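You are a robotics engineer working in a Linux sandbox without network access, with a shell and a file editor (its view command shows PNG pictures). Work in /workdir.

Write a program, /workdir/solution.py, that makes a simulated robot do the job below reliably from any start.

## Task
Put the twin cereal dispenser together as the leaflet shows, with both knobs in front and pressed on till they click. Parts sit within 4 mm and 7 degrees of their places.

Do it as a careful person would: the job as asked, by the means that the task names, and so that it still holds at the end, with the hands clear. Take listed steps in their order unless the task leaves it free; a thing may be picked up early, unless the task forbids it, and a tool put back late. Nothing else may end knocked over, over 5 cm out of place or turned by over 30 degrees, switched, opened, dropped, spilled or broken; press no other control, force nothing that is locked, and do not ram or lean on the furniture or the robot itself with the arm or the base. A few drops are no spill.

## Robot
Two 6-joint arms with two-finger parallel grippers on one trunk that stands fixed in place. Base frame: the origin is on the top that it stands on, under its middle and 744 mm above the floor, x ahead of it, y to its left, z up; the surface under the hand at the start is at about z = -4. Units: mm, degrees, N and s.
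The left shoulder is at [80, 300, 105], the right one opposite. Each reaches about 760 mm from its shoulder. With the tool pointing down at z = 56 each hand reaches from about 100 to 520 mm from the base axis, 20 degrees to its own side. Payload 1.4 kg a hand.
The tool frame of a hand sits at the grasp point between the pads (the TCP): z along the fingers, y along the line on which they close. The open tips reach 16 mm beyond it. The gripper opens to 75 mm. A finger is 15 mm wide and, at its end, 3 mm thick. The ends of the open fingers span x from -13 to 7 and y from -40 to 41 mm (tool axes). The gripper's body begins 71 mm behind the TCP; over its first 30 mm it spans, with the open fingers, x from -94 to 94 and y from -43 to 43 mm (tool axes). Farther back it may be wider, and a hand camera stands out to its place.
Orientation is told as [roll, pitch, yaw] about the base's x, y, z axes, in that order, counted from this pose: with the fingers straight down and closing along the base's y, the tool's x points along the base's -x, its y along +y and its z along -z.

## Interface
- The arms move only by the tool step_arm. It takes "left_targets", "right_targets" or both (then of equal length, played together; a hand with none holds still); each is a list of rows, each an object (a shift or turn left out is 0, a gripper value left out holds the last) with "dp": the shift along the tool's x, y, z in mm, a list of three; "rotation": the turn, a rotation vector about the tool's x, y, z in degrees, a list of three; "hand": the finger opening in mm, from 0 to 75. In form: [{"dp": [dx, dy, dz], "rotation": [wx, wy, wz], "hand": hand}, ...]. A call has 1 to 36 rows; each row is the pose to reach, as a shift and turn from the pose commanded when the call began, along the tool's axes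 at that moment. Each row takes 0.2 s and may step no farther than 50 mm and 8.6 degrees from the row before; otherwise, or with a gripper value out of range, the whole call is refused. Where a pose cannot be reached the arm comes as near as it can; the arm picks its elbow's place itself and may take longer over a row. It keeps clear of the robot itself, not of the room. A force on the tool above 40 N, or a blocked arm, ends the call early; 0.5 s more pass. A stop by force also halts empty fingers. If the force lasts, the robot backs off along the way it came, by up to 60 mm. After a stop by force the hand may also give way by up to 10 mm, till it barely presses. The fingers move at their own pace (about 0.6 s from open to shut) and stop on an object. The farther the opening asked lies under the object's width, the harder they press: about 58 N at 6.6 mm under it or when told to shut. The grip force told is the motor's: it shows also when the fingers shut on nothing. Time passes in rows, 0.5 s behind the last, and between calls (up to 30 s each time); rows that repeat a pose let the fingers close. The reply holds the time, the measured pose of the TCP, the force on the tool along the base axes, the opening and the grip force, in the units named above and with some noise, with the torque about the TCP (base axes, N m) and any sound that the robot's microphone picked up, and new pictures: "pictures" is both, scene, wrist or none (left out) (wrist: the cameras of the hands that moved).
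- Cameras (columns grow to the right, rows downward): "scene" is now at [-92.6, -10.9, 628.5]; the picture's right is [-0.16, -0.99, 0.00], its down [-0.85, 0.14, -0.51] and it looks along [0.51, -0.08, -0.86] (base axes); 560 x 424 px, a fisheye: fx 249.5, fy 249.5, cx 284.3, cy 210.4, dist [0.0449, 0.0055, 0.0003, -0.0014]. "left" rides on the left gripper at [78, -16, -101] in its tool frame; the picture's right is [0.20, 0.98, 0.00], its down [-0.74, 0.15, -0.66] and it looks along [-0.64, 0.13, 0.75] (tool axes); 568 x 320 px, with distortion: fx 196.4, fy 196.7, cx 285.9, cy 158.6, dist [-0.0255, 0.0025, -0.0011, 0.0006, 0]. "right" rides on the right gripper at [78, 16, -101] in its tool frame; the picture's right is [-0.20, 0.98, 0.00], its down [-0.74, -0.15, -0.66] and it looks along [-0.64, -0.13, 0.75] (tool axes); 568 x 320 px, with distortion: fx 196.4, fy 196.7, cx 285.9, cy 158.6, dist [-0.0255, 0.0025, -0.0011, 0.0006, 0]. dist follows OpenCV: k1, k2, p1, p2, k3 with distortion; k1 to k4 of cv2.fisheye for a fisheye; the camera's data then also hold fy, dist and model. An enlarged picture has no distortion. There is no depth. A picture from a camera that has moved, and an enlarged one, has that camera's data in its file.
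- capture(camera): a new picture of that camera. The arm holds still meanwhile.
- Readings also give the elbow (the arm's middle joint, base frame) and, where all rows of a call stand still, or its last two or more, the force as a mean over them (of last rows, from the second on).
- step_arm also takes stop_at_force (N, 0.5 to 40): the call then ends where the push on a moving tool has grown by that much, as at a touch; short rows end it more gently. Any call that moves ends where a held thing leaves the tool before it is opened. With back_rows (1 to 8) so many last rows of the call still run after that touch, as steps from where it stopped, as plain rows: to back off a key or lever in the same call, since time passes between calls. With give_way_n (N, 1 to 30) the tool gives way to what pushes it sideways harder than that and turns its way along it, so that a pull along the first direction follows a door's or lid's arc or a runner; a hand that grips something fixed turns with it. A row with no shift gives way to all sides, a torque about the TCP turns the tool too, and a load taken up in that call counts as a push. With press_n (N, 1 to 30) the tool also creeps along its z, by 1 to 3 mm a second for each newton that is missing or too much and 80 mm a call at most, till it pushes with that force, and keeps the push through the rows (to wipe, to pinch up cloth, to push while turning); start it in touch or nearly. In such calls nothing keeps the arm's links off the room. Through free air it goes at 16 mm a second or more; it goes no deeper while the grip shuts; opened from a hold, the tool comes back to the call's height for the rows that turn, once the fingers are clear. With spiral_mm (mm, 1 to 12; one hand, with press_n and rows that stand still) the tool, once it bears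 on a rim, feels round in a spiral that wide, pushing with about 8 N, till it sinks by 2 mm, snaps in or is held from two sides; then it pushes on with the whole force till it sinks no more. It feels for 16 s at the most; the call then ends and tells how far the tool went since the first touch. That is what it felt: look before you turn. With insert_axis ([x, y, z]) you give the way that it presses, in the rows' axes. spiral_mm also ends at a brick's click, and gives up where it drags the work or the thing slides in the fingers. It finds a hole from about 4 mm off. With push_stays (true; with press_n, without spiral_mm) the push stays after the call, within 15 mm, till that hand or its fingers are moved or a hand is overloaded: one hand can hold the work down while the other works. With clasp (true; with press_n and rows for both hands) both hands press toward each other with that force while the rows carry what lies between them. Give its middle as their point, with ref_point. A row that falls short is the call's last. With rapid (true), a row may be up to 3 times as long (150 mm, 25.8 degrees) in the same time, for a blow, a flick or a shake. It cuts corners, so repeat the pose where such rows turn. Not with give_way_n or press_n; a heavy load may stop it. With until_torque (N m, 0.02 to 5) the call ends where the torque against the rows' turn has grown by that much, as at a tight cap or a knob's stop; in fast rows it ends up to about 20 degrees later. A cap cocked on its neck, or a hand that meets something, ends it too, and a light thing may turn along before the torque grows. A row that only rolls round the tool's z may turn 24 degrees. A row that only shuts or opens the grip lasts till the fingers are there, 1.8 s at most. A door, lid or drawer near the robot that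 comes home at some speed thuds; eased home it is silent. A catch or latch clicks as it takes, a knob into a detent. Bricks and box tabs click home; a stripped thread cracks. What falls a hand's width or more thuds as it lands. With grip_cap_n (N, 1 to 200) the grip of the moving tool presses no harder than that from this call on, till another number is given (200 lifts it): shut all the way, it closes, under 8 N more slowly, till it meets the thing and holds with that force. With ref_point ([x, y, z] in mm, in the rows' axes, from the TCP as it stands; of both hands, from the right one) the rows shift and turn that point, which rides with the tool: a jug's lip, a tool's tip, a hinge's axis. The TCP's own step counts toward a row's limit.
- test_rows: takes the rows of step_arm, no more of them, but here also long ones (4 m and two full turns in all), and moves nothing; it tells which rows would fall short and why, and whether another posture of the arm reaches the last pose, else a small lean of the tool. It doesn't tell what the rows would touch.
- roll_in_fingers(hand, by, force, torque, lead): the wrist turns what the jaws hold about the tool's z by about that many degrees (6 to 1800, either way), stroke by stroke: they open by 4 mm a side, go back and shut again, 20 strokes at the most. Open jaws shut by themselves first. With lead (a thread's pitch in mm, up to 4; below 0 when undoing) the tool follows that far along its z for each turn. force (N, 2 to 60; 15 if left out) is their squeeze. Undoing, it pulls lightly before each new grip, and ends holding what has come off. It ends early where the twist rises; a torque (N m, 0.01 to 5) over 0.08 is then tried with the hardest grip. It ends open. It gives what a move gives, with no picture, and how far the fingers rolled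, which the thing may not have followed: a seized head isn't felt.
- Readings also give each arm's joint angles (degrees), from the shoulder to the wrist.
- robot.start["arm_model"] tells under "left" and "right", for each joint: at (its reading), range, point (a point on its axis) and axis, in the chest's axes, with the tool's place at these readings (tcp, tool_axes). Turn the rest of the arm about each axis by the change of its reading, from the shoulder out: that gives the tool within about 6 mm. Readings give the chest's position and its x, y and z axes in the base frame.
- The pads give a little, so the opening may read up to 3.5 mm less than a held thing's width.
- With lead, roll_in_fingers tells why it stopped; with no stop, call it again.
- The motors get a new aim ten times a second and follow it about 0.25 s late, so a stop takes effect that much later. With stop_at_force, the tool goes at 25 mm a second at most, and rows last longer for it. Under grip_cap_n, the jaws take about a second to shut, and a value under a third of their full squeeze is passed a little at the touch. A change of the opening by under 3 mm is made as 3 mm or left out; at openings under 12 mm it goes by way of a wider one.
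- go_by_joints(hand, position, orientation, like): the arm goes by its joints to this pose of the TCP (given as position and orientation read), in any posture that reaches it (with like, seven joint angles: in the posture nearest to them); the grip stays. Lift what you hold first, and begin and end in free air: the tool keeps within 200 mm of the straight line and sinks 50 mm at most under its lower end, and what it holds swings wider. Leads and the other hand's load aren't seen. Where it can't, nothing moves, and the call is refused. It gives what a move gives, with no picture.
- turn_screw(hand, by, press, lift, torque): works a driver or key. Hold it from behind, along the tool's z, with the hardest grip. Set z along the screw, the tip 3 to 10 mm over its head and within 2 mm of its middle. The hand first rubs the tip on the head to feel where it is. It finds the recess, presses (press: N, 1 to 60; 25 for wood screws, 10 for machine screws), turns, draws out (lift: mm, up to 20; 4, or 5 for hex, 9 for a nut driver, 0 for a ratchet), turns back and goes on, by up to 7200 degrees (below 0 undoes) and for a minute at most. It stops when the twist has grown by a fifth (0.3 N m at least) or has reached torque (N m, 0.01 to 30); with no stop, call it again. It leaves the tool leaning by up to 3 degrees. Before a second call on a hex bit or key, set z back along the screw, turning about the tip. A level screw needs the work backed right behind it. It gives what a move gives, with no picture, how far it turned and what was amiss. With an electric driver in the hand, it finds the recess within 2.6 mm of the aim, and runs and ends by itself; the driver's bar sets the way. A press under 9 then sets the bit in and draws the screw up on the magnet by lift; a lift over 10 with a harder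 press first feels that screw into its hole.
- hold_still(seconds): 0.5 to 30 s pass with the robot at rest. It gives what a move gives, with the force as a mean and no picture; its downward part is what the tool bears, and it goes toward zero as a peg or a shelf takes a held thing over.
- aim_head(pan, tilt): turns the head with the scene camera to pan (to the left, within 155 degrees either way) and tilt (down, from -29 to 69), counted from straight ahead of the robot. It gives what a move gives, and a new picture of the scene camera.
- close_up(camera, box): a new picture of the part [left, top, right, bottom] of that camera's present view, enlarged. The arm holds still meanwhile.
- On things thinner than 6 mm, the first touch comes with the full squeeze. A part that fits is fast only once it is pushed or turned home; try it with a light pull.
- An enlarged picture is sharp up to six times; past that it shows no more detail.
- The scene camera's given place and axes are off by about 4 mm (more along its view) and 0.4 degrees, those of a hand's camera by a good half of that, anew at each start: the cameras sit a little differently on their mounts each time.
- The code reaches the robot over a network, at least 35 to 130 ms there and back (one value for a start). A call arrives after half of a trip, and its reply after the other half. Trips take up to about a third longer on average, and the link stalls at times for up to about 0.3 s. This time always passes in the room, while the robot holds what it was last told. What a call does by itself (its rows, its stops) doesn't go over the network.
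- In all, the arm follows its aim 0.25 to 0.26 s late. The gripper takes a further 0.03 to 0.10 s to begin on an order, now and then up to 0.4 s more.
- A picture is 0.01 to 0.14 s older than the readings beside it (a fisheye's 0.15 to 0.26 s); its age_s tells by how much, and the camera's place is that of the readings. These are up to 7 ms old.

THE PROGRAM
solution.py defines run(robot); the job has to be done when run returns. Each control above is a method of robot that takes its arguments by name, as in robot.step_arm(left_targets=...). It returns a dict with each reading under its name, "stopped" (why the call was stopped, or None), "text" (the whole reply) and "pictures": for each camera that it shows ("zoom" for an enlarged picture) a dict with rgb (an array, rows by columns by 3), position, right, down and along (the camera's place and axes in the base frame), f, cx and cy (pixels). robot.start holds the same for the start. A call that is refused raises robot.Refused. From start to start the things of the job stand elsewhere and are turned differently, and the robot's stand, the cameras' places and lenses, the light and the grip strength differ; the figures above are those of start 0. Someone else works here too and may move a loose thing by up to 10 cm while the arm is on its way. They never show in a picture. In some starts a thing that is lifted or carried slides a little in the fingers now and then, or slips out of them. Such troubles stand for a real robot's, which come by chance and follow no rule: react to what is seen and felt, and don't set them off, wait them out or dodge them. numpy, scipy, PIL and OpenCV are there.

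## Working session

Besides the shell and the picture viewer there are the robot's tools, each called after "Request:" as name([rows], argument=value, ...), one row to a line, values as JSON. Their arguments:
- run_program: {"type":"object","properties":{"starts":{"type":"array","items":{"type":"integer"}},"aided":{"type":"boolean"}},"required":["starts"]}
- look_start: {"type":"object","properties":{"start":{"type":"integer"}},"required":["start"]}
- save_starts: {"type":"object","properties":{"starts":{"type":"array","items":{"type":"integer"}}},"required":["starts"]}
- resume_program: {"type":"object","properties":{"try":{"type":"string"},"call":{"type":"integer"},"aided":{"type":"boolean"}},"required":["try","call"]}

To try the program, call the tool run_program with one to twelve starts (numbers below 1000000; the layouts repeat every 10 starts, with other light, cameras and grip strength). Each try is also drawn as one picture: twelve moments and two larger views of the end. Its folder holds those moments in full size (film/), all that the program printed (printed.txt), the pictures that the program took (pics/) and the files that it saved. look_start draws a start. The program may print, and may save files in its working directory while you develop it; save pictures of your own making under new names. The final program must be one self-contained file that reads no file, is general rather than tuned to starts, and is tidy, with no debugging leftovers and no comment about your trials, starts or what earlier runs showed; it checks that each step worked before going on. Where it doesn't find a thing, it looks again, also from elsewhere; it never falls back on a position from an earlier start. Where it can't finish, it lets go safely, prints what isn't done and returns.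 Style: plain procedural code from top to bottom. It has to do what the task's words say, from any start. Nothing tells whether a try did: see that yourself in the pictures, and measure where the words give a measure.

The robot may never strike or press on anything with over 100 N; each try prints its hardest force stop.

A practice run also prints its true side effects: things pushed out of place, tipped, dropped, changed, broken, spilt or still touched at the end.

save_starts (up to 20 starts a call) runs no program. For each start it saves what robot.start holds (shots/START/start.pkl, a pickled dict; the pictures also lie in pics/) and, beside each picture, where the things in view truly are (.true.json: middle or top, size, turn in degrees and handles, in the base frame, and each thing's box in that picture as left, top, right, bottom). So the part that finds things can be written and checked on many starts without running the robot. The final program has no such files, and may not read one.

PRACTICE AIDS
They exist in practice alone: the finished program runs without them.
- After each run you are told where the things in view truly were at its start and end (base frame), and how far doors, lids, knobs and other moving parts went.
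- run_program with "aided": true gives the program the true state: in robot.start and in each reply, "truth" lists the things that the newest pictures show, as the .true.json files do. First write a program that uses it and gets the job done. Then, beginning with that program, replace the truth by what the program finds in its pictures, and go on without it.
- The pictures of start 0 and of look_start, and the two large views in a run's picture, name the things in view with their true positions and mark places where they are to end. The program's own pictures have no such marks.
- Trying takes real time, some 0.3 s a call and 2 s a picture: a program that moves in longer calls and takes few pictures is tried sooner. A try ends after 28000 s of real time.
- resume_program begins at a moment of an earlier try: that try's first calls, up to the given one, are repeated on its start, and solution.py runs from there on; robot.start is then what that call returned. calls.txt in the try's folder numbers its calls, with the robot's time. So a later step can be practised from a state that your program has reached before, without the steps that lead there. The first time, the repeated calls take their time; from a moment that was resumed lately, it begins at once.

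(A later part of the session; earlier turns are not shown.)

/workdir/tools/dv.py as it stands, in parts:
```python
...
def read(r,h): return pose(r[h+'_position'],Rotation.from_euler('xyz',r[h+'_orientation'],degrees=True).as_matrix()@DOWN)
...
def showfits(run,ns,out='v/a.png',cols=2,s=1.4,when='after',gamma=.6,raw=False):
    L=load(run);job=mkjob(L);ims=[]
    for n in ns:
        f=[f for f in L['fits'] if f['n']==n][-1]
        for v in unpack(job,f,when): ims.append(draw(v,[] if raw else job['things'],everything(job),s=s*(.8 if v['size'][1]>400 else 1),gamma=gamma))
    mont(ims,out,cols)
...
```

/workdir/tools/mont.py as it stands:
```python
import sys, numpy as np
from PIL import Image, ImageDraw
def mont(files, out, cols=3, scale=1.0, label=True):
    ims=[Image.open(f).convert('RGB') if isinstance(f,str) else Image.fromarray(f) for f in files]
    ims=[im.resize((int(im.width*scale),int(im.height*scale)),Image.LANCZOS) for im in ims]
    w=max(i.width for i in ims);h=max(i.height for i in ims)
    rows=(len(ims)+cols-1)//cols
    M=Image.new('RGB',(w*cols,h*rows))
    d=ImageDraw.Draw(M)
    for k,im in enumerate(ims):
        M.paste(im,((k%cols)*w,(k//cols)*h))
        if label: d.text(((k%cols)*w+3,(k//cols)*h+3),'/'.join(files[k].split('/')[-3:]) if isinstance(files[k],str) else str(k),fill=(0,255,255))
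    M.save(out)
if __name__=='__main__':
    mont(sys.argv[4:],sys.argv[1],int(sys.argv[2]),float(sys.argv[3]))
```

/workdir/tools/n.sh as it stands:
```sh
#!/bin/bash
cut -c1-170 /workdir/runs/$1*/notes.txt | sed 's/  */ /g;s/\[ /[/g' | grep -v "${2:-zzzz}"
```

```bash
cd /workdir && tools/n.sh 025_start228 'camfit\|best_fit' | cut -c1-220 | head -230
```

```text
4 6s table -14.00 -80 -484 766
41 80s measure stand True 0.52 d [0. 0. 0. 0. 0. 0.] l[-1.2 4.1 -9.3 -0.8 0.4 -1.3]
41 80s measure stand True 0.52 d [0. 0. 0. 0. 0. 0.] l[-0. 0. 0. 0. 0. 0.]
44 87s measure stand True 0.60 d [0. 0. 0. 0. 0. 0.] l[0. -1.4 1. 0.5 -0.5 0.2]
44 87s measure stand True 0.60 d [0. 0. 0. 0. 0. 0.] l[0. 0. 0. -0. -0. 0.]
48 102s measure stand True 0.52 d [0. 0. 0. 0. 0. 0.] r[-5.6 -4.6 -7.3 3.1 0.2 -0. ]
48 102s measure stand True 0.52 d [0. 0. 0. 0. 0. 0.] r[-0. 0. 0. 0. 0. -0.]
51 111s measure stand True 0.60 d [0. 0. 0. 0. 0. 0.] r[3.3 -1.3 0.6 -0.2 0.1 -0.3]
51 111s measure stand True 0.60 d [0. 0. 0. 0. 0. 0.] r[0. -0. 0. -0. -0. -0.]
53 122s CHECKPOINT chute
64 122s plan chute left 12.06 32.50 [362. 251.] [389. 101. 95.]
67 129s measure chute True 0.59 d [0.1 0.1 0. 0. 0. 0.1] l[-0.2 0.9 -0.4 0.3 0.2 -0.2]
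69 135s glide 2 [0.09 0.66 0.22] sag [0.03 -0.35 -0.12 -0.04 0.1 0.03]
70 135s measure chute True 0.62 d [-0.4 -0.2 0. 0. 0. 0.1] l[0.3 -0.1 -0.2 0. -0.1 0.1]
71 138s glide 1 [-0.18 -0.29 -0.25] sag [-0.06 -0.39 -0.15 -0.05 -0.22 -0.28]
72 138s measure chute True 0.59 d [0.3 0.2 0. 0. 0. -0. ] l[-0.4 0.3 0.6 -0.1 0.1 0. ]
73 139s gap 0 57.40
75 141s measure chute True 0.56 d [0.7 -0.1 -0.1 -0.2 0.2 0.1] l[0.4 -0.6 -0.2 0.1 0.1 0.1]
79 161s watching True [64. -24. 140. 8. 16. 10.]
82 161s measure chute True 0.56 d [0.3 -0.1 0.2 0. -0.3 0.1] l[0.1 -3.3 1.6 -0.2 -0. 0.4] r[1.6 0.1 -0.2 -0.2 0.1 -0.4]
84 166s glide 2 [0.22 0.33 0.92] sag [0.04 -0.14 -0.07 -0.27 -0.01 0.03]
87 166s measure chute True 0.56 d [0.7 0.2 -0.6 0.1 -0.1 0.1] l[0.6 -1.9 -0.3 0.2 0. 0.3] r[-0.7 -0.7 -0.3 -0. -0.1 -0. ]
87 166s line_up chute [0.22 -1.36 7.27 0.01 -0.09 -0.45]
90 173s glide 3 [-0.25 0.23 0.88] sag [0.04 -0.22 -0.25 -0.08 0. -0.06]
93 173s measure chute True 0.60 d [0.1 -0.1 0.4 -0. 0. 0.1] l[0.5 0.1 0.2 -0.1 0.1 -0. ] r[0. -0.2 0.1 -0. 0. -0. ]
93 173s line_up chute [-0.68 0.36 0.77 0.13 0.03 0.13]
94 176s glide 1 [-0.1 -0.15 0.56] sag [0.12 -0.22 -0.15 -0.18 0.17 0.12]
97 176s measure chute True 0.59 d [-0.2 -0.1 0.1 -0.1 -0.2 -0.2] l[-0.2 -0.1 -0.2 0.1 -0.1 0. ] r[-0.1 0.2 0.1 -0. -0. 0. ]
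97 176s line_up chute [0. -0.41 0.89 -0.09 -0.29 -0.07]
97 176s CHECKPOINT lined
98 181s down chute [0.16 -0.56 1.13 -0.44 -0.68 -0.19] [-0.8 -0.6 2.8]
101 181s measure chute True 0.61 d [-0.5 -0. -0.5 0. 0.7 -0.1] l[-0.3 0.9 0.3 -0.1 -0.1 -0. ] r[-0. 0. -0.1 0. 0. -0. ]
101 181s short 0.48
103 184s gap 70.00 70.30
107 187s measure stand True 0.67 d [0. 0. 0. 0. 0. 0.1] l[0. 0.7 0.4 -0.1 -0. -0.1] r[-0.1 0.1 0.1 0. 0. 0. ]
107 187s seated chute [-0.14 0.05 0.41 -0.3 0.21 -0.24] 0.68 0.62
107 187s CHECKPOINT chute
120 203s plan chute right 6.00 22.50 [329. -167.] [366. -26. 95.]
124 213s measure chute True 0.56 d [0.1 -0.6 0. 0. 0. 0.1] r[-3.3 3.9 0.5 -0.4 -0.2 0.9]
125 217s glide 1 [0.03 0.25 -0.64] sag [-0.14 -0.1 -0.3 0.14 -0.12 -0.21]
126 217s measure chute True 0.62 d [-0.3 0.2 0. 0. 0. -0.1] r[1.3 0.4 -0.1 -0. -0.1 -0.2]
127 220s glide 1 [0.12 -1.06 -0.52] sag [-0.02 -0.27 -0.23 0. -0.2 -0.18]
128 220s measure chute True 0.64 d [-0.1 -0.3 0. 0. 0. 0.1] r[-0.6 0. 0.2 -0. -0.1 -0. ]
129 221s gap 0 57.40
131 223s measure chute True 0.60 d [0.8 -0.2 -0. 0.2 -0.2 -0.2] r[0.3 -0.5 0.3 0. 0. -0. ]
133 238s watching True [-30. -38. 150. 9. 26. 14.]
136 238s measure chute True 0.53 d [-0.8 0.1 0.2 -0.1 0.2 0. ] l[4.3 1.1 -1.1 -0.1 0.4 -0.1] r[2.2 0.9 1.3 0.6 0. 0.5]
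138 243s glide 2 [-0.04 -0.09 1.13] sag [0.04 -0.11 -0.53 0.11 0.16 -0.11]
141 243s measure chute True 0.54 d [0. -0.1 0. -0.1 0. 0.1] l[-1. 0.6 -0.6 -0.1 -0.1 0. ] r[0.4 -0. 0. 0.1 0.1 -0. ]
141 243s line_up chute [-0.48 -0.39 8. -0.24 0.21 0.08]
146 254s glide 5 [0.41 0.23 -0.4 ] sag [0.03 -0.33 -0.29 0.02 0.25 -0.09]
149 254s measure chute True 0.52 d [-0.2 0.1 -0. 0.1 0.2 0.1] l[0.1 -0. -0.2 -0. 0. 0. ] r[-0.3 0.3 0.2 -0. -0. 0. ]
149 254s line_up chute [0.44 0.83 -0.46 0.25 0.21 0.36]
150 257s glide 1 [-0.34 -0.09 1. ] sag [0.01 -0.3 -0.13 -0.13 0.27 0.04]
153 257s measure chute True 0.53 d [0.5 -0.1 -0.2 0. -0. 0. ] l[-0.1 0.1 0. 0. 0. -0. ] r[0.1 -0.2 0.4 0. -0.1 -0. ]
153 257s line_up chute [0.1 -0.46 0.37 -0.03 -0.08 0.2 ]
153 257s CHECKPOINT lined
154 262s down chute [-0.29 -0.41 0.37 0.26 -0.68 0.01] [1.2 2.3 2.7]
157 262s measure chute True 0.56 d [-1.3 0.1 0.1 0.2 0.6 0.1] l[0.1 -0. -0. 0. -0. 0. ] r[-0.7 0.4 -0. -0.1 0. -0.1]
157 262s short 0.77
159 265s gap 70.00 70.30
163 267s measure stand True 0.63 d [0.1 0.2 0. 0. 0. -0. ] l[0.1 0.1 -0.1 -0. -0. 0. ] r[0.7 -0.3 -0.8 -0.2 -0. 0.1]
163 267s seated chute [-0.63 -0.43 0.34 0.03 0.23 0.1 ] 0.62 0.56
163 267s CHECKPOINT wheel
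182 287s plan wheel left 7.14 25.00 [239. 334.] [389. 101. 140.]
186 299s measure wheel True 0.63 d [-0.7 -0.5 -0.8 0. 0. -0. ] l[-2.4 -2.7 3.1 0.6 -0.5 0.4]
187 303s glide 1 [0.08 0.28 -0.23] sag [-0.01 0.1 -0.35 0.2 0.08 0.34]
188 303s measure wheel True 0.71 d [1.4 0.1 0.2 0. 0.3 -0.2] l[-1.3 0.6 -0.4 0. -0.2 -0. ]
189 306s glide 1 [-0.57 -0.41 -0.74] sag [0.01 0.09 -0.5 0.24 0.12 -0.29]
190 306s measure wheel True 0.66 d [-0.4 0.3 0.5 -0. -0. 0. ] l[0.2 -0.3 -0.3 -0.1 0. 0. ]
191 307s gap 0 24.30
193 309s measure wheel True 0.74 d [-0.1 0.3 0. 0.4 0.3 0.4] l[0.4 0.5 -0. 0. -0. 0. ]
197 330s watching True [32. 14. 66. 73. -30. -45.]
200 330s measure wheel True 0.68 d [-0.1 -0.1 0.1 0.1 -0.2 -0.2] l[-0.7 -2.1 -2.4 -0.2 -0.6 -0.4] r[-0.3 -3.2 -1.2 -0.4 0.1 0.3]
201 334s glide 1 [0.52 0.11 -1.1 ] sag [0.07 -0.52 0.1 -0.25 0.16 0.06]
204 334s measure wheel True 0.68 d [-0.2 -0.1 0.2 -0. 0.1 0. ] l[0.9 -1.9 -0. 0.1 -0. 0.2] r[0.1 0. -0.3 -0. -0. -0. ]
204 334s line_up wheel [-0.65 -1.11 5.84 0. 0.74 0.06]
208 343s glide 4 [0.18 -0.25 -0.43] sag [0.02 -0.33 -0.12 -0.08 -0.14 -0.03]
211 343s measure wheel True 0.69 d [0. 0. 0.1 -0. -0.1 -0.1] l[-0.1 0.4 0.1 0.1 0. -0. ] r[-0. -0.1 -0.1 0. 0. -0. ]
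211 343s line_up wheel [0.24 0.03 -0.39 -0. 0.09 -0.11]
211 343s CHECKPOINT lined
212 350s down wheel [0.23 -0.14 0.62 -0.47 -0.61 -0.14] [0.1 -1. 3.6]
215 350s measure wheel True 0.59 d [-0. -0.2 0.4 -0. -0.2 -0.3] l[0.3 0.6 -0. 0. 0. 0. ] r[0. 0.1 -0.3 0. 0. -0. ]
215 350s short 0.80
217 353s gap 37 37.20
221 356s measure stand True 0.54 d [-0.1 0.1 0. 0. 0. 0. ] l[-0.4 1. 0.5 -0.1 0.1 -0.2] r[0.2 0. -0.3 0. -0. -0. ]
221 356s seated wheel [-0.21 0.59 0.14 -3.26 0.19 -0.21] 0.71 0.65
221 356s CHECKPOINT wheel
233 371s plan wheel right 8.67 30.00 [151. -116.] [366. -26. 140.]
237 383s measure wheel True 0.63 d [1.9 -0.5 0. 0. 0. 0.2] r[1.8 0.3 1.6 0. -0. 0. ]
238 386s glide 1 [1.15 1.75 -1.01] sag [-0.17 -0.43 -0.22 0.25 -0.29 -0.25]
239 386s measure wheel True 0.73 d [0.1 -0.3 0. 0. 0. -0.1] r[0. 0.3 0.3 -0.1 -0. 0. ]
240 389s glide 1 [-0.41 -0.89 0.01] sag [-0.11 -0.21 -0.4 0.18 -0.31 0.01]
241 389s measure wheel True 0.69 d [0.2 -0.4 0. 0. 0. 0.1] r[0.1 0.1 0.3 0. -0. -0. ]
242 391s gap 0 24.30
244 393s measure wheel True 0.74 d [-0. -0.9 0.3 -2. -0. -0.1] r[0. 0. 0. 0. 0. 0.]
248 415s watching True [-22. -26. 118. 45. 35. 32.]
251 415s measure wheel True 0.65 d [-0. -0.3 -0.1 0.3 0.3 -0.1] l[0.4 2.4 -0.3 -0.6 0.4 0.1] r[3. 3. -2.2 -0.3 -0. -0.4]
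253 421s glide 2 [0. -0.63 1. ] sag [0.01 -0.31 -0.36 -0.05 0.22 -0.08]
256 421s measure wheel True 0.65 d [0.1 0. -0.1 -0. 0. 0. ] l[-0.1 0.7 -0.2 -0.1 -0. 0. ] r[-1.5 -0.9 1.4 0.3 0. 0.1]
256 421s line_up wheel [2.04 -1.92 7.31 -0. 0.1 -0.43]
260 431s glide 4 [0.63 0.15 0.09] sag [0.08 -0.4 -0.09 -0.19 0.31 0.06]
263 431s measure wheel True 0.63 d [0. -0.1 -0.1 -0.2 0.1 -0.1] l[0. -0.1 0.1 0. 0. -0. ] r[-0.1 -0. -0. -0. 0. 0. ]
263 431s line_up wheel [0.75 0.04 0.17 -0. 0.01 -0.09]
264 434s glide 1 [0.06 0.31 0.37] sag [0.06 -0.51 0.15 -0.32 0.31 0.05]
267 434s measure wheel True 0.62 d [-0. -0. 0. 0. -0. 0.] l[-0. -0.1 0. -0. 0. -0. ] r[0.2 -0.2 -0.1 -0.1 0. 0. ]
267 434s line_up wheel [-0.16 0.24 0.41 0. 0.03 0.05]
267 434s CHECKPOINT lined
268 441s down wheel [-0.49 0.31 0.03 0.71 -0.37 -0.07] [0.8 1.4 2.4]
271 441s measure wheel True 0.55 d [0.1 0.1 0.3 0.1 -0.3 -0.1] l[-0.1 0.1 0.2 -0.1 -0. 0. ] r[-0.4 0.5 0.1 -0. -0. -0.1]
271 441s short 0.46
273 445s gap 37 37.20
277 447s measure stand True 0.61 d [0. -0.1 0. 0. 0. -0. ] l[-0.1 0. 0.2 -0. -0. 0. ] r[0.1 -0.2 -0.1 0. 0. 0.1]
277 447s seated wheel [-0.53 0.38 -0.06 -0.36 0.21 -0.26] 0.64 0.58
277 447s CHECKPOINT knob
288 464s plan knob left 13.23 45.00 [431. 467.] [343. 110. 141.]
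291 471s measure knob True 0.50 d [-0.8 -0. 0. 0. 0. -1.3] l[-2. -3.8 1.3 1.4 -0.3 -0.8]
292 474s glide 1 [-1.13 0.62 -1.11] sag [0.08 -0.09 -0.33 0.19 0.17 -0.19]
293 474s measure knob True 0.57 d [-0.7 -0.1 0. 0. 0. 0.5] l[-0.4 1.3 0.1 -0.2 -0. -0.2]
296 484s glide 3 [0.84 0.62 0.07] sag [0.14 -0.32 -0.29 0.14 -0.06 -0.06]
297 484s measure knob True 0.54 d [-0.3 -0.5 0. 0. 0. 1.1] l[-0.8 -0.4 -0.3 0. 0. 0. ]
298 485s gap 0 36.90
300 488s measure knob True 0.51 d [0.4 -0.3 0.1 0. 0.2 0. ] l[1.2 -0.1 0.5 -0. 0.1 0. ]
304 508s watching True [31. 10. 76. 70. -39. -55.]
307 508s measure knob True 0.50 d [3.2 -0.6 -0.2 0.4 -0.3 -0.1] l[2.1 2.5 -0.4 -0.6 -0.1 1.2] r[0.3 -0.8 -3.2 0.2 -0.2 0.1]
308 510s glide 1 [-0.73 0.16 1.18] sag [0.03 -0.21 -0.16 0.07 0.13 0.12]
311 510s measure knob True 0.55 d [-0.1 0.4 -0.2 -0.9 0. -0.1] l[0.4 -1.7 -0.6 0.3 -0. 0.3] r[-0.1 0.1 -0.1 0. 0. -0. ]
311 510s line_up knob [-8.49 -1.44 1.28 -0. -0.18 -0.3 ]
314 518s glide 3 [-0.09 -0.22 0.44] sag [-0.15 -0.59 0.23 -0.07 -0.2 -0.04]
317 518s measure knob True 0.54 d [0.1 -0.2 0.2 0.3 0.1 -0.1] l[-0.1 0.1 -0.4 0. -0.1 -0. ] r[0.1 0.1 -0.1 0. 0. 0. ]
317 518s line_up knob [-0.03 -0.38 1.02 0. 0.19 -0.29]
318 521s glide 1 [-0.45 0.05 -0.24] sag [-0.17 -0.62 0.29 -0.25 -0.3 0.08]
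321 521s measure knob True 0.54 d [-0. -0.1 -0.1 0.1 -0.2 -0. ] l[0. -0.2 0.1 -0.1 -0.1 -0. ] r[-0. 0. -0. -0. 0. -0.]
321 521s line_up knob [-0.51 -0.41 -0.39 -0. -0.03 0.15]
321 521s CHECKPOINT lined
322 526s down knob [-0.14 -1.17 -0.5 -0. 0.36 -0.26] [-4.6 1. 0.7]
325 526s measure knob True 0.46 d [0.2 0.2 -0.1 -0.8 0.2 0. ] l[-0.1 0.1 -0.4 0.1 -0. -0. ] r[0.1 0.1 -0.1 0. -0. -0. ]
325 526s short 2.14
326 528s press 6 [-0.09 0.02 -0.29] [-5. 0.2 2.8]
327 530s press 8 [0.12 0.03 -0.49] [-6.1 1.3 6.6]
328 531s press 10 [0.33 0.04 -0.59] [-7.8 1.5 5.5]
329 532s press 12 [0.53 0.14 -0.79] [-9.4 1.8 9. ]
330 533s press 14 [0.74 0.13 -0.98] [-12.2 1.1 10.7]
331 534s press 16 [0.65 0.25 -1.07] [-12.9 1.2 11.6]
332 536s press 18 [0.85 0.25 -1.17] [-14.6 2.3 14.3]
333 537s REPLY step_arm None {'heard': 'snap'}
333 537s press 20 [1.69 0.18 -2.75] [-17.5 3.2 15. ]
336 542s gap 50.40 50.20
340 544s measure stand True 0.68 d [0.1 0.1 0. 0. 0. -0. ] l[-0.5 0.3 1.7 -0.2 0.2 -0.1] r[-0. -0. 0.1 -0. -0. 0. ]
340 544s seated knob [-1.26 0.05 0.14 0.08 0.19 -0.07] 0.55 0.49
340 544s CHECKPOINT knob
448 559s plan knob right 6.72 12.50 [238. -225.] [215. 151. 17.]
451 584s measure knob True 0.44 d [0.1 -0.3 0. 0. 0. 0.6] r[-0.1 -0.4 1.5 -0.1 -0.3 -0.1]
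452 587s glide 1 [0.2 0.28 0.28] sag [0.23 -0.13 -0.23 -0.07 0.22 0.18]
453 587s measure knob True 0.50 d [-0.2 -0.4 0. 0. 0. 0. ] r[-0.4 0.2 0.3 -0. -0.1 -0.2]
454 590s glide 1 [0.33 -0.54 0.24] sag [0.24 -0.28 -0.07 -0.23 0.03 0.16]
455 590s measure knob True 0.53 d [-0.6 0.1 0. 0. 0. -0.3] r[-0. -0.2 0.4 0. 0. -0.1]
456 592s gap 0 36.90
458 594s measure knob True 0.55 d [-1. 0.2 0.4 -0.1 0.5 0. ] r[0.1 -0.4 -0.9 -0.2 -0.1 0.4]
461 608s measure knob True 0.40 d [-0. -0.3 -0.3 -0.2 0.2 -0. ] r[3.4 0.5 5.5 0.8 0.5 -0.4]
464 616s glide 3 [0.38 0.45 -1.02] sag [0.06 -0.17 -0.51 0.39 0.16 -0.03]
467 620s gap 50.40 50.20
468 623s CHECKPOINT knob
478 634s plan knob right 11.96 45.00 [218. 151.] [320. -17. 141.]
482 646s measure knob True 0.49 d [-2.4 1.1 0. 0. 0. -0.1] r[1.7 2.1 2.3 -0. -0.1 -0.5]
483 649s glide 1 [1.31 -1.28 0.29] sag [0.07 0.16 -0.6 0.28 -0.13 0.12]
484 649s measure knob True 0.50 d [-0.4 -0.5 0. 0. 0. -0.7] r[0.2 1.1 -0.5 -0.1 -0. -0. ]
486 655s glide 2 [0.06 -1.26 0.36] sag [0.17 -0.27 0.13 -0.45 0.09 0.06]
487 655s measure knob True 0.48 d [-0.7 -0. 0. 0. 0. -1.6] r[-0. -0.2 -0.3 -0. 0.1 0. ]
488 657s gap 0 36.90
490 659s measure knob True 0.53 d [0.8 0.4 -0.6 0.6 0.4 0. ] r[0.5 -0.9 1.1 0.2 0. 0. ]
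493 672s watching True [-7. -11. 103. 77. 50. 74.]
496 672s measure knob True 0.45 d [2.3 0.1 -0.6 -0.1 -0.3 -0. ] l[0.7 1.9 -2.9 -1.4 0.3 -0.2] r[-0.5 -0.7 -2.8 -0.2 0.3 0.2]
499 680s glide 3 [0.22 0.86 -0.51] sag [-0.02 -0.21 -0.49 0.25 -0.03 -0.09]
502 680s measure knob True 0.47 d [-0. 0. 0.1 -0.4 -0.4 -0.1] l[-0.2 -0.2 0.1 0. -0. 0.1] r[-0.8 -0.1 -0.1 -0.1 -0.1 0.1]
502 680s line_up knob [-6.32 0.56 0.5 -0. -0.56 0.03]
506 689s glide 4 [0.56 -0.61 0.02] sag [-0.02 -0.2 -0. 0.01 0.04 -0.1 ]
509 689s measure knob True 0.47 d [0. -0.1 0. -0.9 -0.2 -0. ] l[0. 0. 0. 0. 0. 0.] r[0.3 -0.1 -0.1 -0. -0. -0. ]
509 689s line_up knob [0.4 -0.75 -0.16 -0. -0.32 0.48]
514 700s glide 5 [-0.7 0.09 -0.23] sag [0.14 -0.43 0.29 -0.05 0.15 -0.01]
517 700s measure knob True 0.48 d [0.1 -0. 0. -0.4 -0.1 -0. ] l[0. 0.1 -0. 0. -0. 0. ] r[-0.2 -0.2 0.2 0. 0. 0. ]
517 700s line_up knob [-0.37 -0.32 -0.02 -0. 0.06 -0.01]
517 700s CHECKPOINT lined
518 705s down knob [3.61 -0.34 1.18 -0.25 0.22 0.11] [-1.1 -1.5 -1.4]
521 705s measure knob True 0.43 d [-0.1 -0.3 -0.4 0.1 -0. -0.1] l[-0. -0.1 0. -0. 0. 0. ] r[-0.5 0.6 -0.2 -0.1 0. -0. ]
521 705s short 3.99
522 707s press 6 [3.76 -2.32 -1.81] [-2.5 1.1 1.5]
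523 709s press 8 [4.06 -2.53 -2.08] [-5. 1.6 3.6]
524 710s press 10 [4.55 -2.53 -2.36] [-8.5 1.7 6.8]
525 711s press 12 [4.75 -2.74 -2.62] [-9.3 1.8 7.9]
526 712s press 14 [5.05 -2.94 -2.82] [-10.2 1.1 8. ]
527 714s press 16 [5.05 -3.25 -3.09] [-13.1 1.5 12. ]
528 715s press 18 [5.25 -3.45 -3.29] [-13. 2.9 10.9]
529 716s press 20 [5.85 -3.47 -3.56] [-15.9 3.3 15.3]
530 717s press 22 [6.24 -3.68 -3.57] [-16.8 4.2 17.1]
531 718s press 24 [6.43 -3.78 -3.44] [-17.9 3.4 16.1]
532 720s press 26 [6.94 -4. -3.31] [-19.9 3.2 15.8]
533 721s press 28 [7.72 -4.42 -3.39] [-20.7 3.3 15.7]
534 722s press 30 [13.85 -8.28 -2.37] [-21. 3. 13.7]
538 732s glide 2 [0.17 -0.81 0.22] sag [0.19 0.02 -0.82 0.6 0.2 0.18]
541 732s measure knob True 0.49 d [0.2 -0. 0.3 -0.2 0.8 0. ] l[-0.2 -0.1 0. 0. 0. 0. ] r[0.7 -0.7 -0.1 0.1 -0.1 -0. ]
541 732s SETBACK the dispenser is not where it was
578 758s measure knob True 0.49 d [-0.6 -0.4 -0.6 0.3 1.1 -0. ] r[-5.3 -0.4 -0.4 -0.4 -0.6 0.5]
579 760s glide 1 [0.36 1.11 -0.2 ] sag [-0.08 -0.4 -0.14 -0.22 -0.04 0.12]
582 765s gap 50.40 50.90
583 767s CHECKPOINT knob
607 782s plan knob right 13.02 45.00 [434. -347.] [375. -54. 140.]
610 818s measure knob True 0.45 d [0.2 -0.5 0. 0. 0. 0.8] r[0.1 -0.2 0.2 0.1 0. 0.1]
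612 824s glide 2 [-0.11 0.01 0.02] sag [-0.07 -0.32 -0.16 -0.18 -0.08 -0.13]
613 824s measure knob True 0.49 d [-1. 0.8 0. 0. 0. -0.7] r[-0. -1. 0.4 0.1 0. -0. ]
616 834s glide 3 [-0.57 -0.39 -0.18] sag [0.12 -0.34 -0.39 0.1 0.21 0.04]
617 834s measure knob True 0.54 d [-0.7 -0.5 0. 0. 0. -2.8] r[-0. -0.4 -0.5 -0. -0.1 -0.1]
618 836s gap 0 37.20
620 838s measure knob True 0.54 d [-0.8 0.2 0. 0.1 -0.1 0. ] r[0.3 -0. 0.1 -0. 0.1 0. ]
623 857s watching True [-34. -37. 140. 18. 22. 12.]
626 857s measure knob True 0.47 d [1.9 0.1 -0.7 -1.1 -0.4 -0.1] l[3.1 -0.6 -0.3 0.6 0.6 0.4] r[1.2 -0.2 1.5 0.5 0.3 -0.5]
627 860s glide 1 [0.63 -0.07 0.96] sag [0.09 -0.39 -0. -0.13 0. -0.11]
630 860s measure knob True 0.50 d [0.5 -0.2 -0.1 0.2 0.2 -0.2] l[-0.3 0.3 0.1 0. -0. 0. ] r[0.8 1.6 -1.2 -0.3 -0. -0.2]
630 860s line_up knob [-7.58 2.45 0.99 -0. -0.19 -0.71]
633 867s glide 3 [0.09 -0.38 -0.22] sag [0.19 -0.49 0.24 -0.17 0.19 0.14]
636 867s measure knob True 0.48 d [0.2 -0.1 -0.1 0.7 0.3 -0.2] l[-0. 0.1 0.1 0. 0. 0. ] r[-0.3 -0. 0. 0. -0. 0. ]
636 867s line_up knob [0.12 -0.1 -0.3 -0. 0.2 -0.1 ]
636 867s CHECKPOINT lined
637 872s down knob [3.83 0.24 -0.29 -0.06 0.17 -0.34] [-1.3 -0.1 -1.7]
640 872s measure knob True 0.44 d [-0.3 -0.1 0.1 -0.6 -1.4 -0.1] l[-0. 0.1 0. 0. -0. 0. ] r[-0.4 0.2 -0.2 -0. -0.2 -0. ]
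640 872s short 3.77
641 874s press 6 [1.29 0.07 -1.36] [-4.6 -0.5 4.5]
642 875s press 8 [1.59 -0.13 -1.68] [-4.8 0.1 4.7]
643 876s press 10 [1.59 -0.26 -1.84] [-7.6 -1.4 6.7]
644 878s press 12 [1.79 -0.27 -2.02] [-8.9 -1.2 7.8]
```

View /workdir/runs/025_start228/film.png

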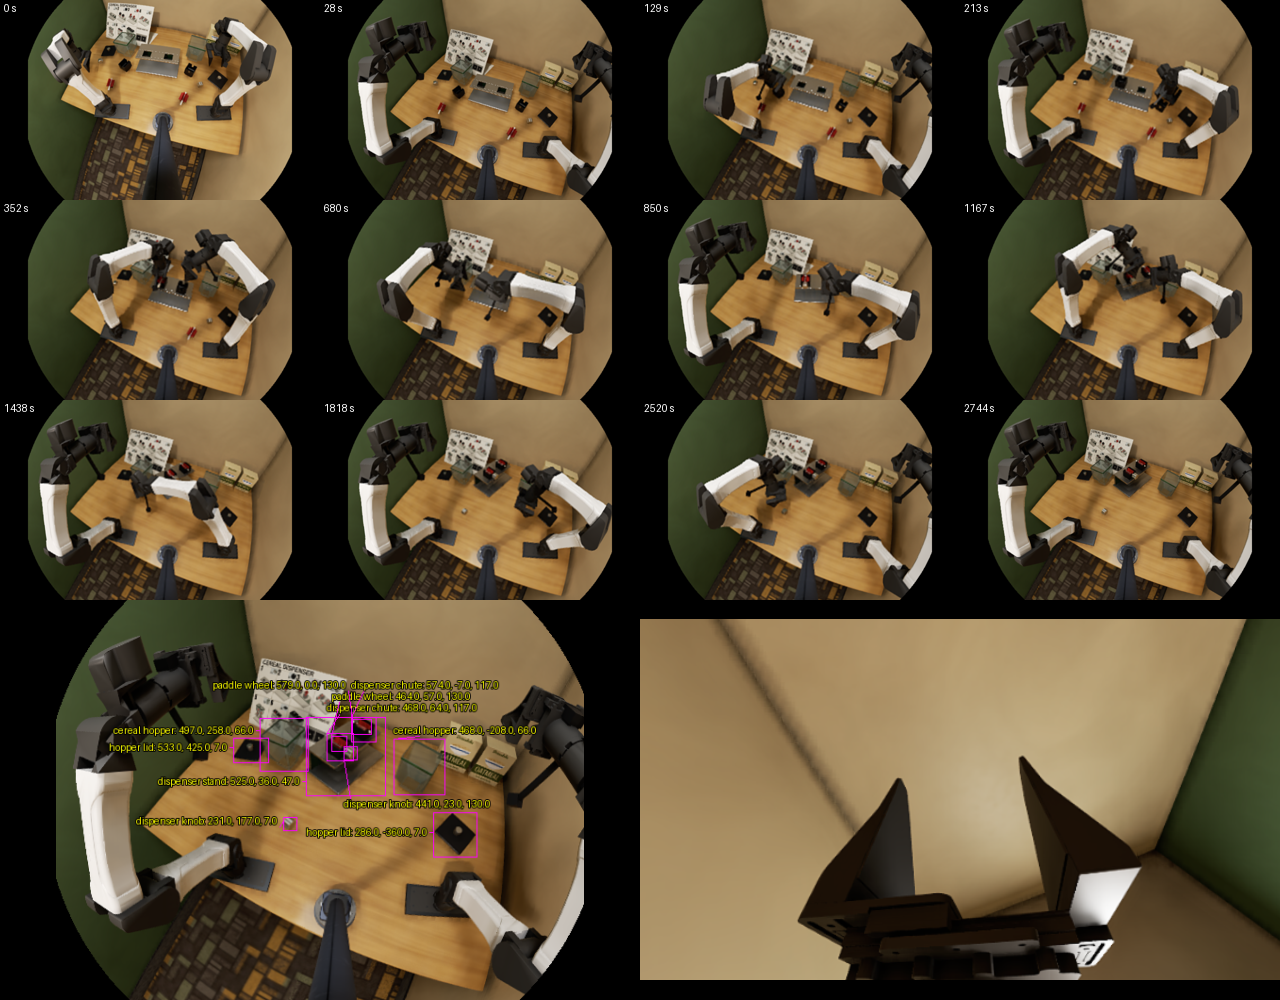

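```bash
cd /workdir && grep -n 'best_fit wheel' runs/025_start228/notes.txt | head -20; cat tools/dv.py; cat tools/ed.py
```

```text
15:22 28s   best_fit wheel 0.65 [238. 335.  20.] -4 [0. 0. 1.]
16:23 28s   best_fit wheel 0.60 [ 150. -117.   20.] 155 [0. 0. 1.]
48:56 122s   best_fit wheel 0.61 [239. 334.  20.] -4 [0. 0. 1.]
49:57 122s   best_fit wheel 0.59 [ 151. -116.   20.] 155 [0. 0. 1.]
85:112 203s   best_fit wheel 0.61 [239. 334.  20.] -4 [0. 0. 1.]
86:113 203s   best_fit wheel 0.59 [ 151. -116.   20.] 155 [0. 0. 1.]
121:167 287s   best_fit wheel 0.61 [239. 334.  20.] -4 [0. 0. 1.]
122:168 287s   best_fit wheel 0.58 [ 151. -116.   20.] 155 [0. 0. 1.]
154:225 371s   best_fit wheel 0.59 [ 151. -116.   20.] 155 [0. 0. 1.]
import pickle,sys,glob,json,time
sys.path.insert(0,'/workdir/tools')
from mont import mont
from PIL import Image
for f in sorted(glob.glob('/workdir/src/*.py')): exec(compile(open(f).read(),f,'exec'))
np.set_printoptions(precision=2,suppress=True,linewidth=200,floatmode='fixed',sign=' ')
def rundir(n): return glob.glob("/workdir/runs/"+("%03d_start%d"%n if isinstance(n,tuple) else f"{int(n):03d}_*"))[0]
def load(n): return pickle.load(open(rundir(n)+'/log.pkl','rb'))
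def picfile(f):
    c=json.load(open(f[:-4]+'.json'));c['rgb']=np.array(Image.open(f).convert('RGB'));return c
def draw(view,frames,blockers=(),s=1.0,gamma=.8,crop=None):
    im=cv2.resize(np.asarray(view['rgb']),None,fx=s,fy=s,interpolation=cv2.INTER_CUBIC)
    im=(255*(im/255)**gamma).astype(np.uint8)
    allp=[]
    for fr in frames:
        P,px,n,o=visible_edges(view,fr,blockers)
        for p,oo in zip(px,o):
            q=(p+.5)*s-.5;allp.append(q)
            cv2.circle(im,(int(round(q[0]*16)),int(round(q[1]*16))),14,(0,255,255) if oo else (255,0,255),-1,cv2.LINE_AA,4)
    if crop and allp:
        c=((np.min(allp,0)+np.max(allp,0))/2).astype(int);x0=max(0,c[0]-crop[0]//2);y0=max(0,c[1]-crop[1]//2)
        im=im[y0:y0+crop[1],x0:x0+crop[0]]
    return im
def read(r,h): return pose(r[h+'_position'],Rotation.from_euler('xyz',r[h+'_orientation'],degrees=True).as_matrix()@DOWN)
def plot(series,W=500,H=330,lines=True):
    im=np.full((H,W,3),255,np.uint8);A=np.vstack([np.c_[x,y] for x,y in series]);lo,hi=A.min(0),A.max(0)+1e-6
    cols=[(255,0,0),(0,150,0),(0,0,255),(200,120,0),(150,0,150),(0,150,150)]
    for k,(x,y) in enumerate(series):
        P=((np.c_[x,y]-lo)/(hi-lo)*[W-20,40-H]+[10,H-20]).astype(np.int32)
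        if lines: cv2.polylines(im,[P],False,cols[k%6],1,cv2.LINE_AA)
        for p in P: cv2.circle(im,tuple(int(v) for v in p),2,cols[k%6],-1)
    cv2.putText(im,f'x {lo[0]:.1f}..{hi[0]:.1f} y {lo[1]:.1f}..{hi[1]:.1f}',(20,H-4),0,.45,(0,0,0))
    return im
import types,re
_w=open('/workdir/dev/wrap.py').read();exec(_w[_w.index('def snap'):_w.index('def checkpoint')])
def mkjob(L): return make_job(types.SimpleNamespace(start=L['start']))
def unpack(job,f,when='after'):
    restore(job,f[when])
    return [make_view(dict(v,rgb=cv2.imdecode(v['jpg'],1)),job['cameras'][v['cam']]['camera']) for v in f['views']]
def showfits(run,ns,out='v/a.png',cols=2,s=1.4,when='after',gamma=.6,raw=False):
    L=load(run);job=mkjob(L);ims=[]
    for n in ns:
        f=[f for f in L['fits'] if f['n']==n][-1]
        for v in unpack(job,f,when): ims.append(draw(v,[] if raw else job['things'],everything(job),s=s*(.8 if v['size'][1]>400 else 1),gamma=gamma))
    mont(ims,out,cols)
def wrapped(a,p=360.): return (a+p/2)%p-p/2
import re
def sub(f,a,b):
    p='/workdir/src/'+f;s=open(p).read();assert a in s,(f,a);open(p,'w').write(s.replace(a,b))
def redef(f,name,new):
    p='/workdir/src/'+f;s=open(p).read();a=s.index('def '+name+'(');m=re.search(r'\n\n\n(?=\S)',s[a:])
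    open(p,'w').write(s[:a]+(new.strip('\n')+(s[a+m.start():] if m else '\n') if new else s[a+m.end():] if m else ''))
```

```bash
cd /workdir && ls runs/025_start228/pics | head -30; cat > /tmp/a.py <<'E'
exec(open('tools/dv.py').read())
showfits((25,228),[237,241,277],cols=3,s=1.0)
import glob
ims=[np.array(Image.open(f).convert('RGB')) for f in sorted(glob.glob('runs/025_start228/pics/*zoom*.png'))[:16]]
mont([cv2.resize(i,(280,212)) for i in ims],'v/b.png',4)
E
python3 /tmp/a.py
```

```text
000_left.json
000_left.png
000_right.json
000_right.png
000_scene.json
000_scene.png
001_scene.json
001_scene.png
002_scene.json
002_scene.png
003_scene.json
003_scene.png
004_scene.json
004_scene.png
013_scene.json
013_scene.png
014_scene.json
014_scene.png
015_zoom.json
015_zoom.png
016_zoom.json
016_zoom.png
017_zoom.json
017_zoom.png
018_zoom.json
018_zoom.png
020_zoom.json
020_zoom.png
021_zoom.json
021_zoom.png
```

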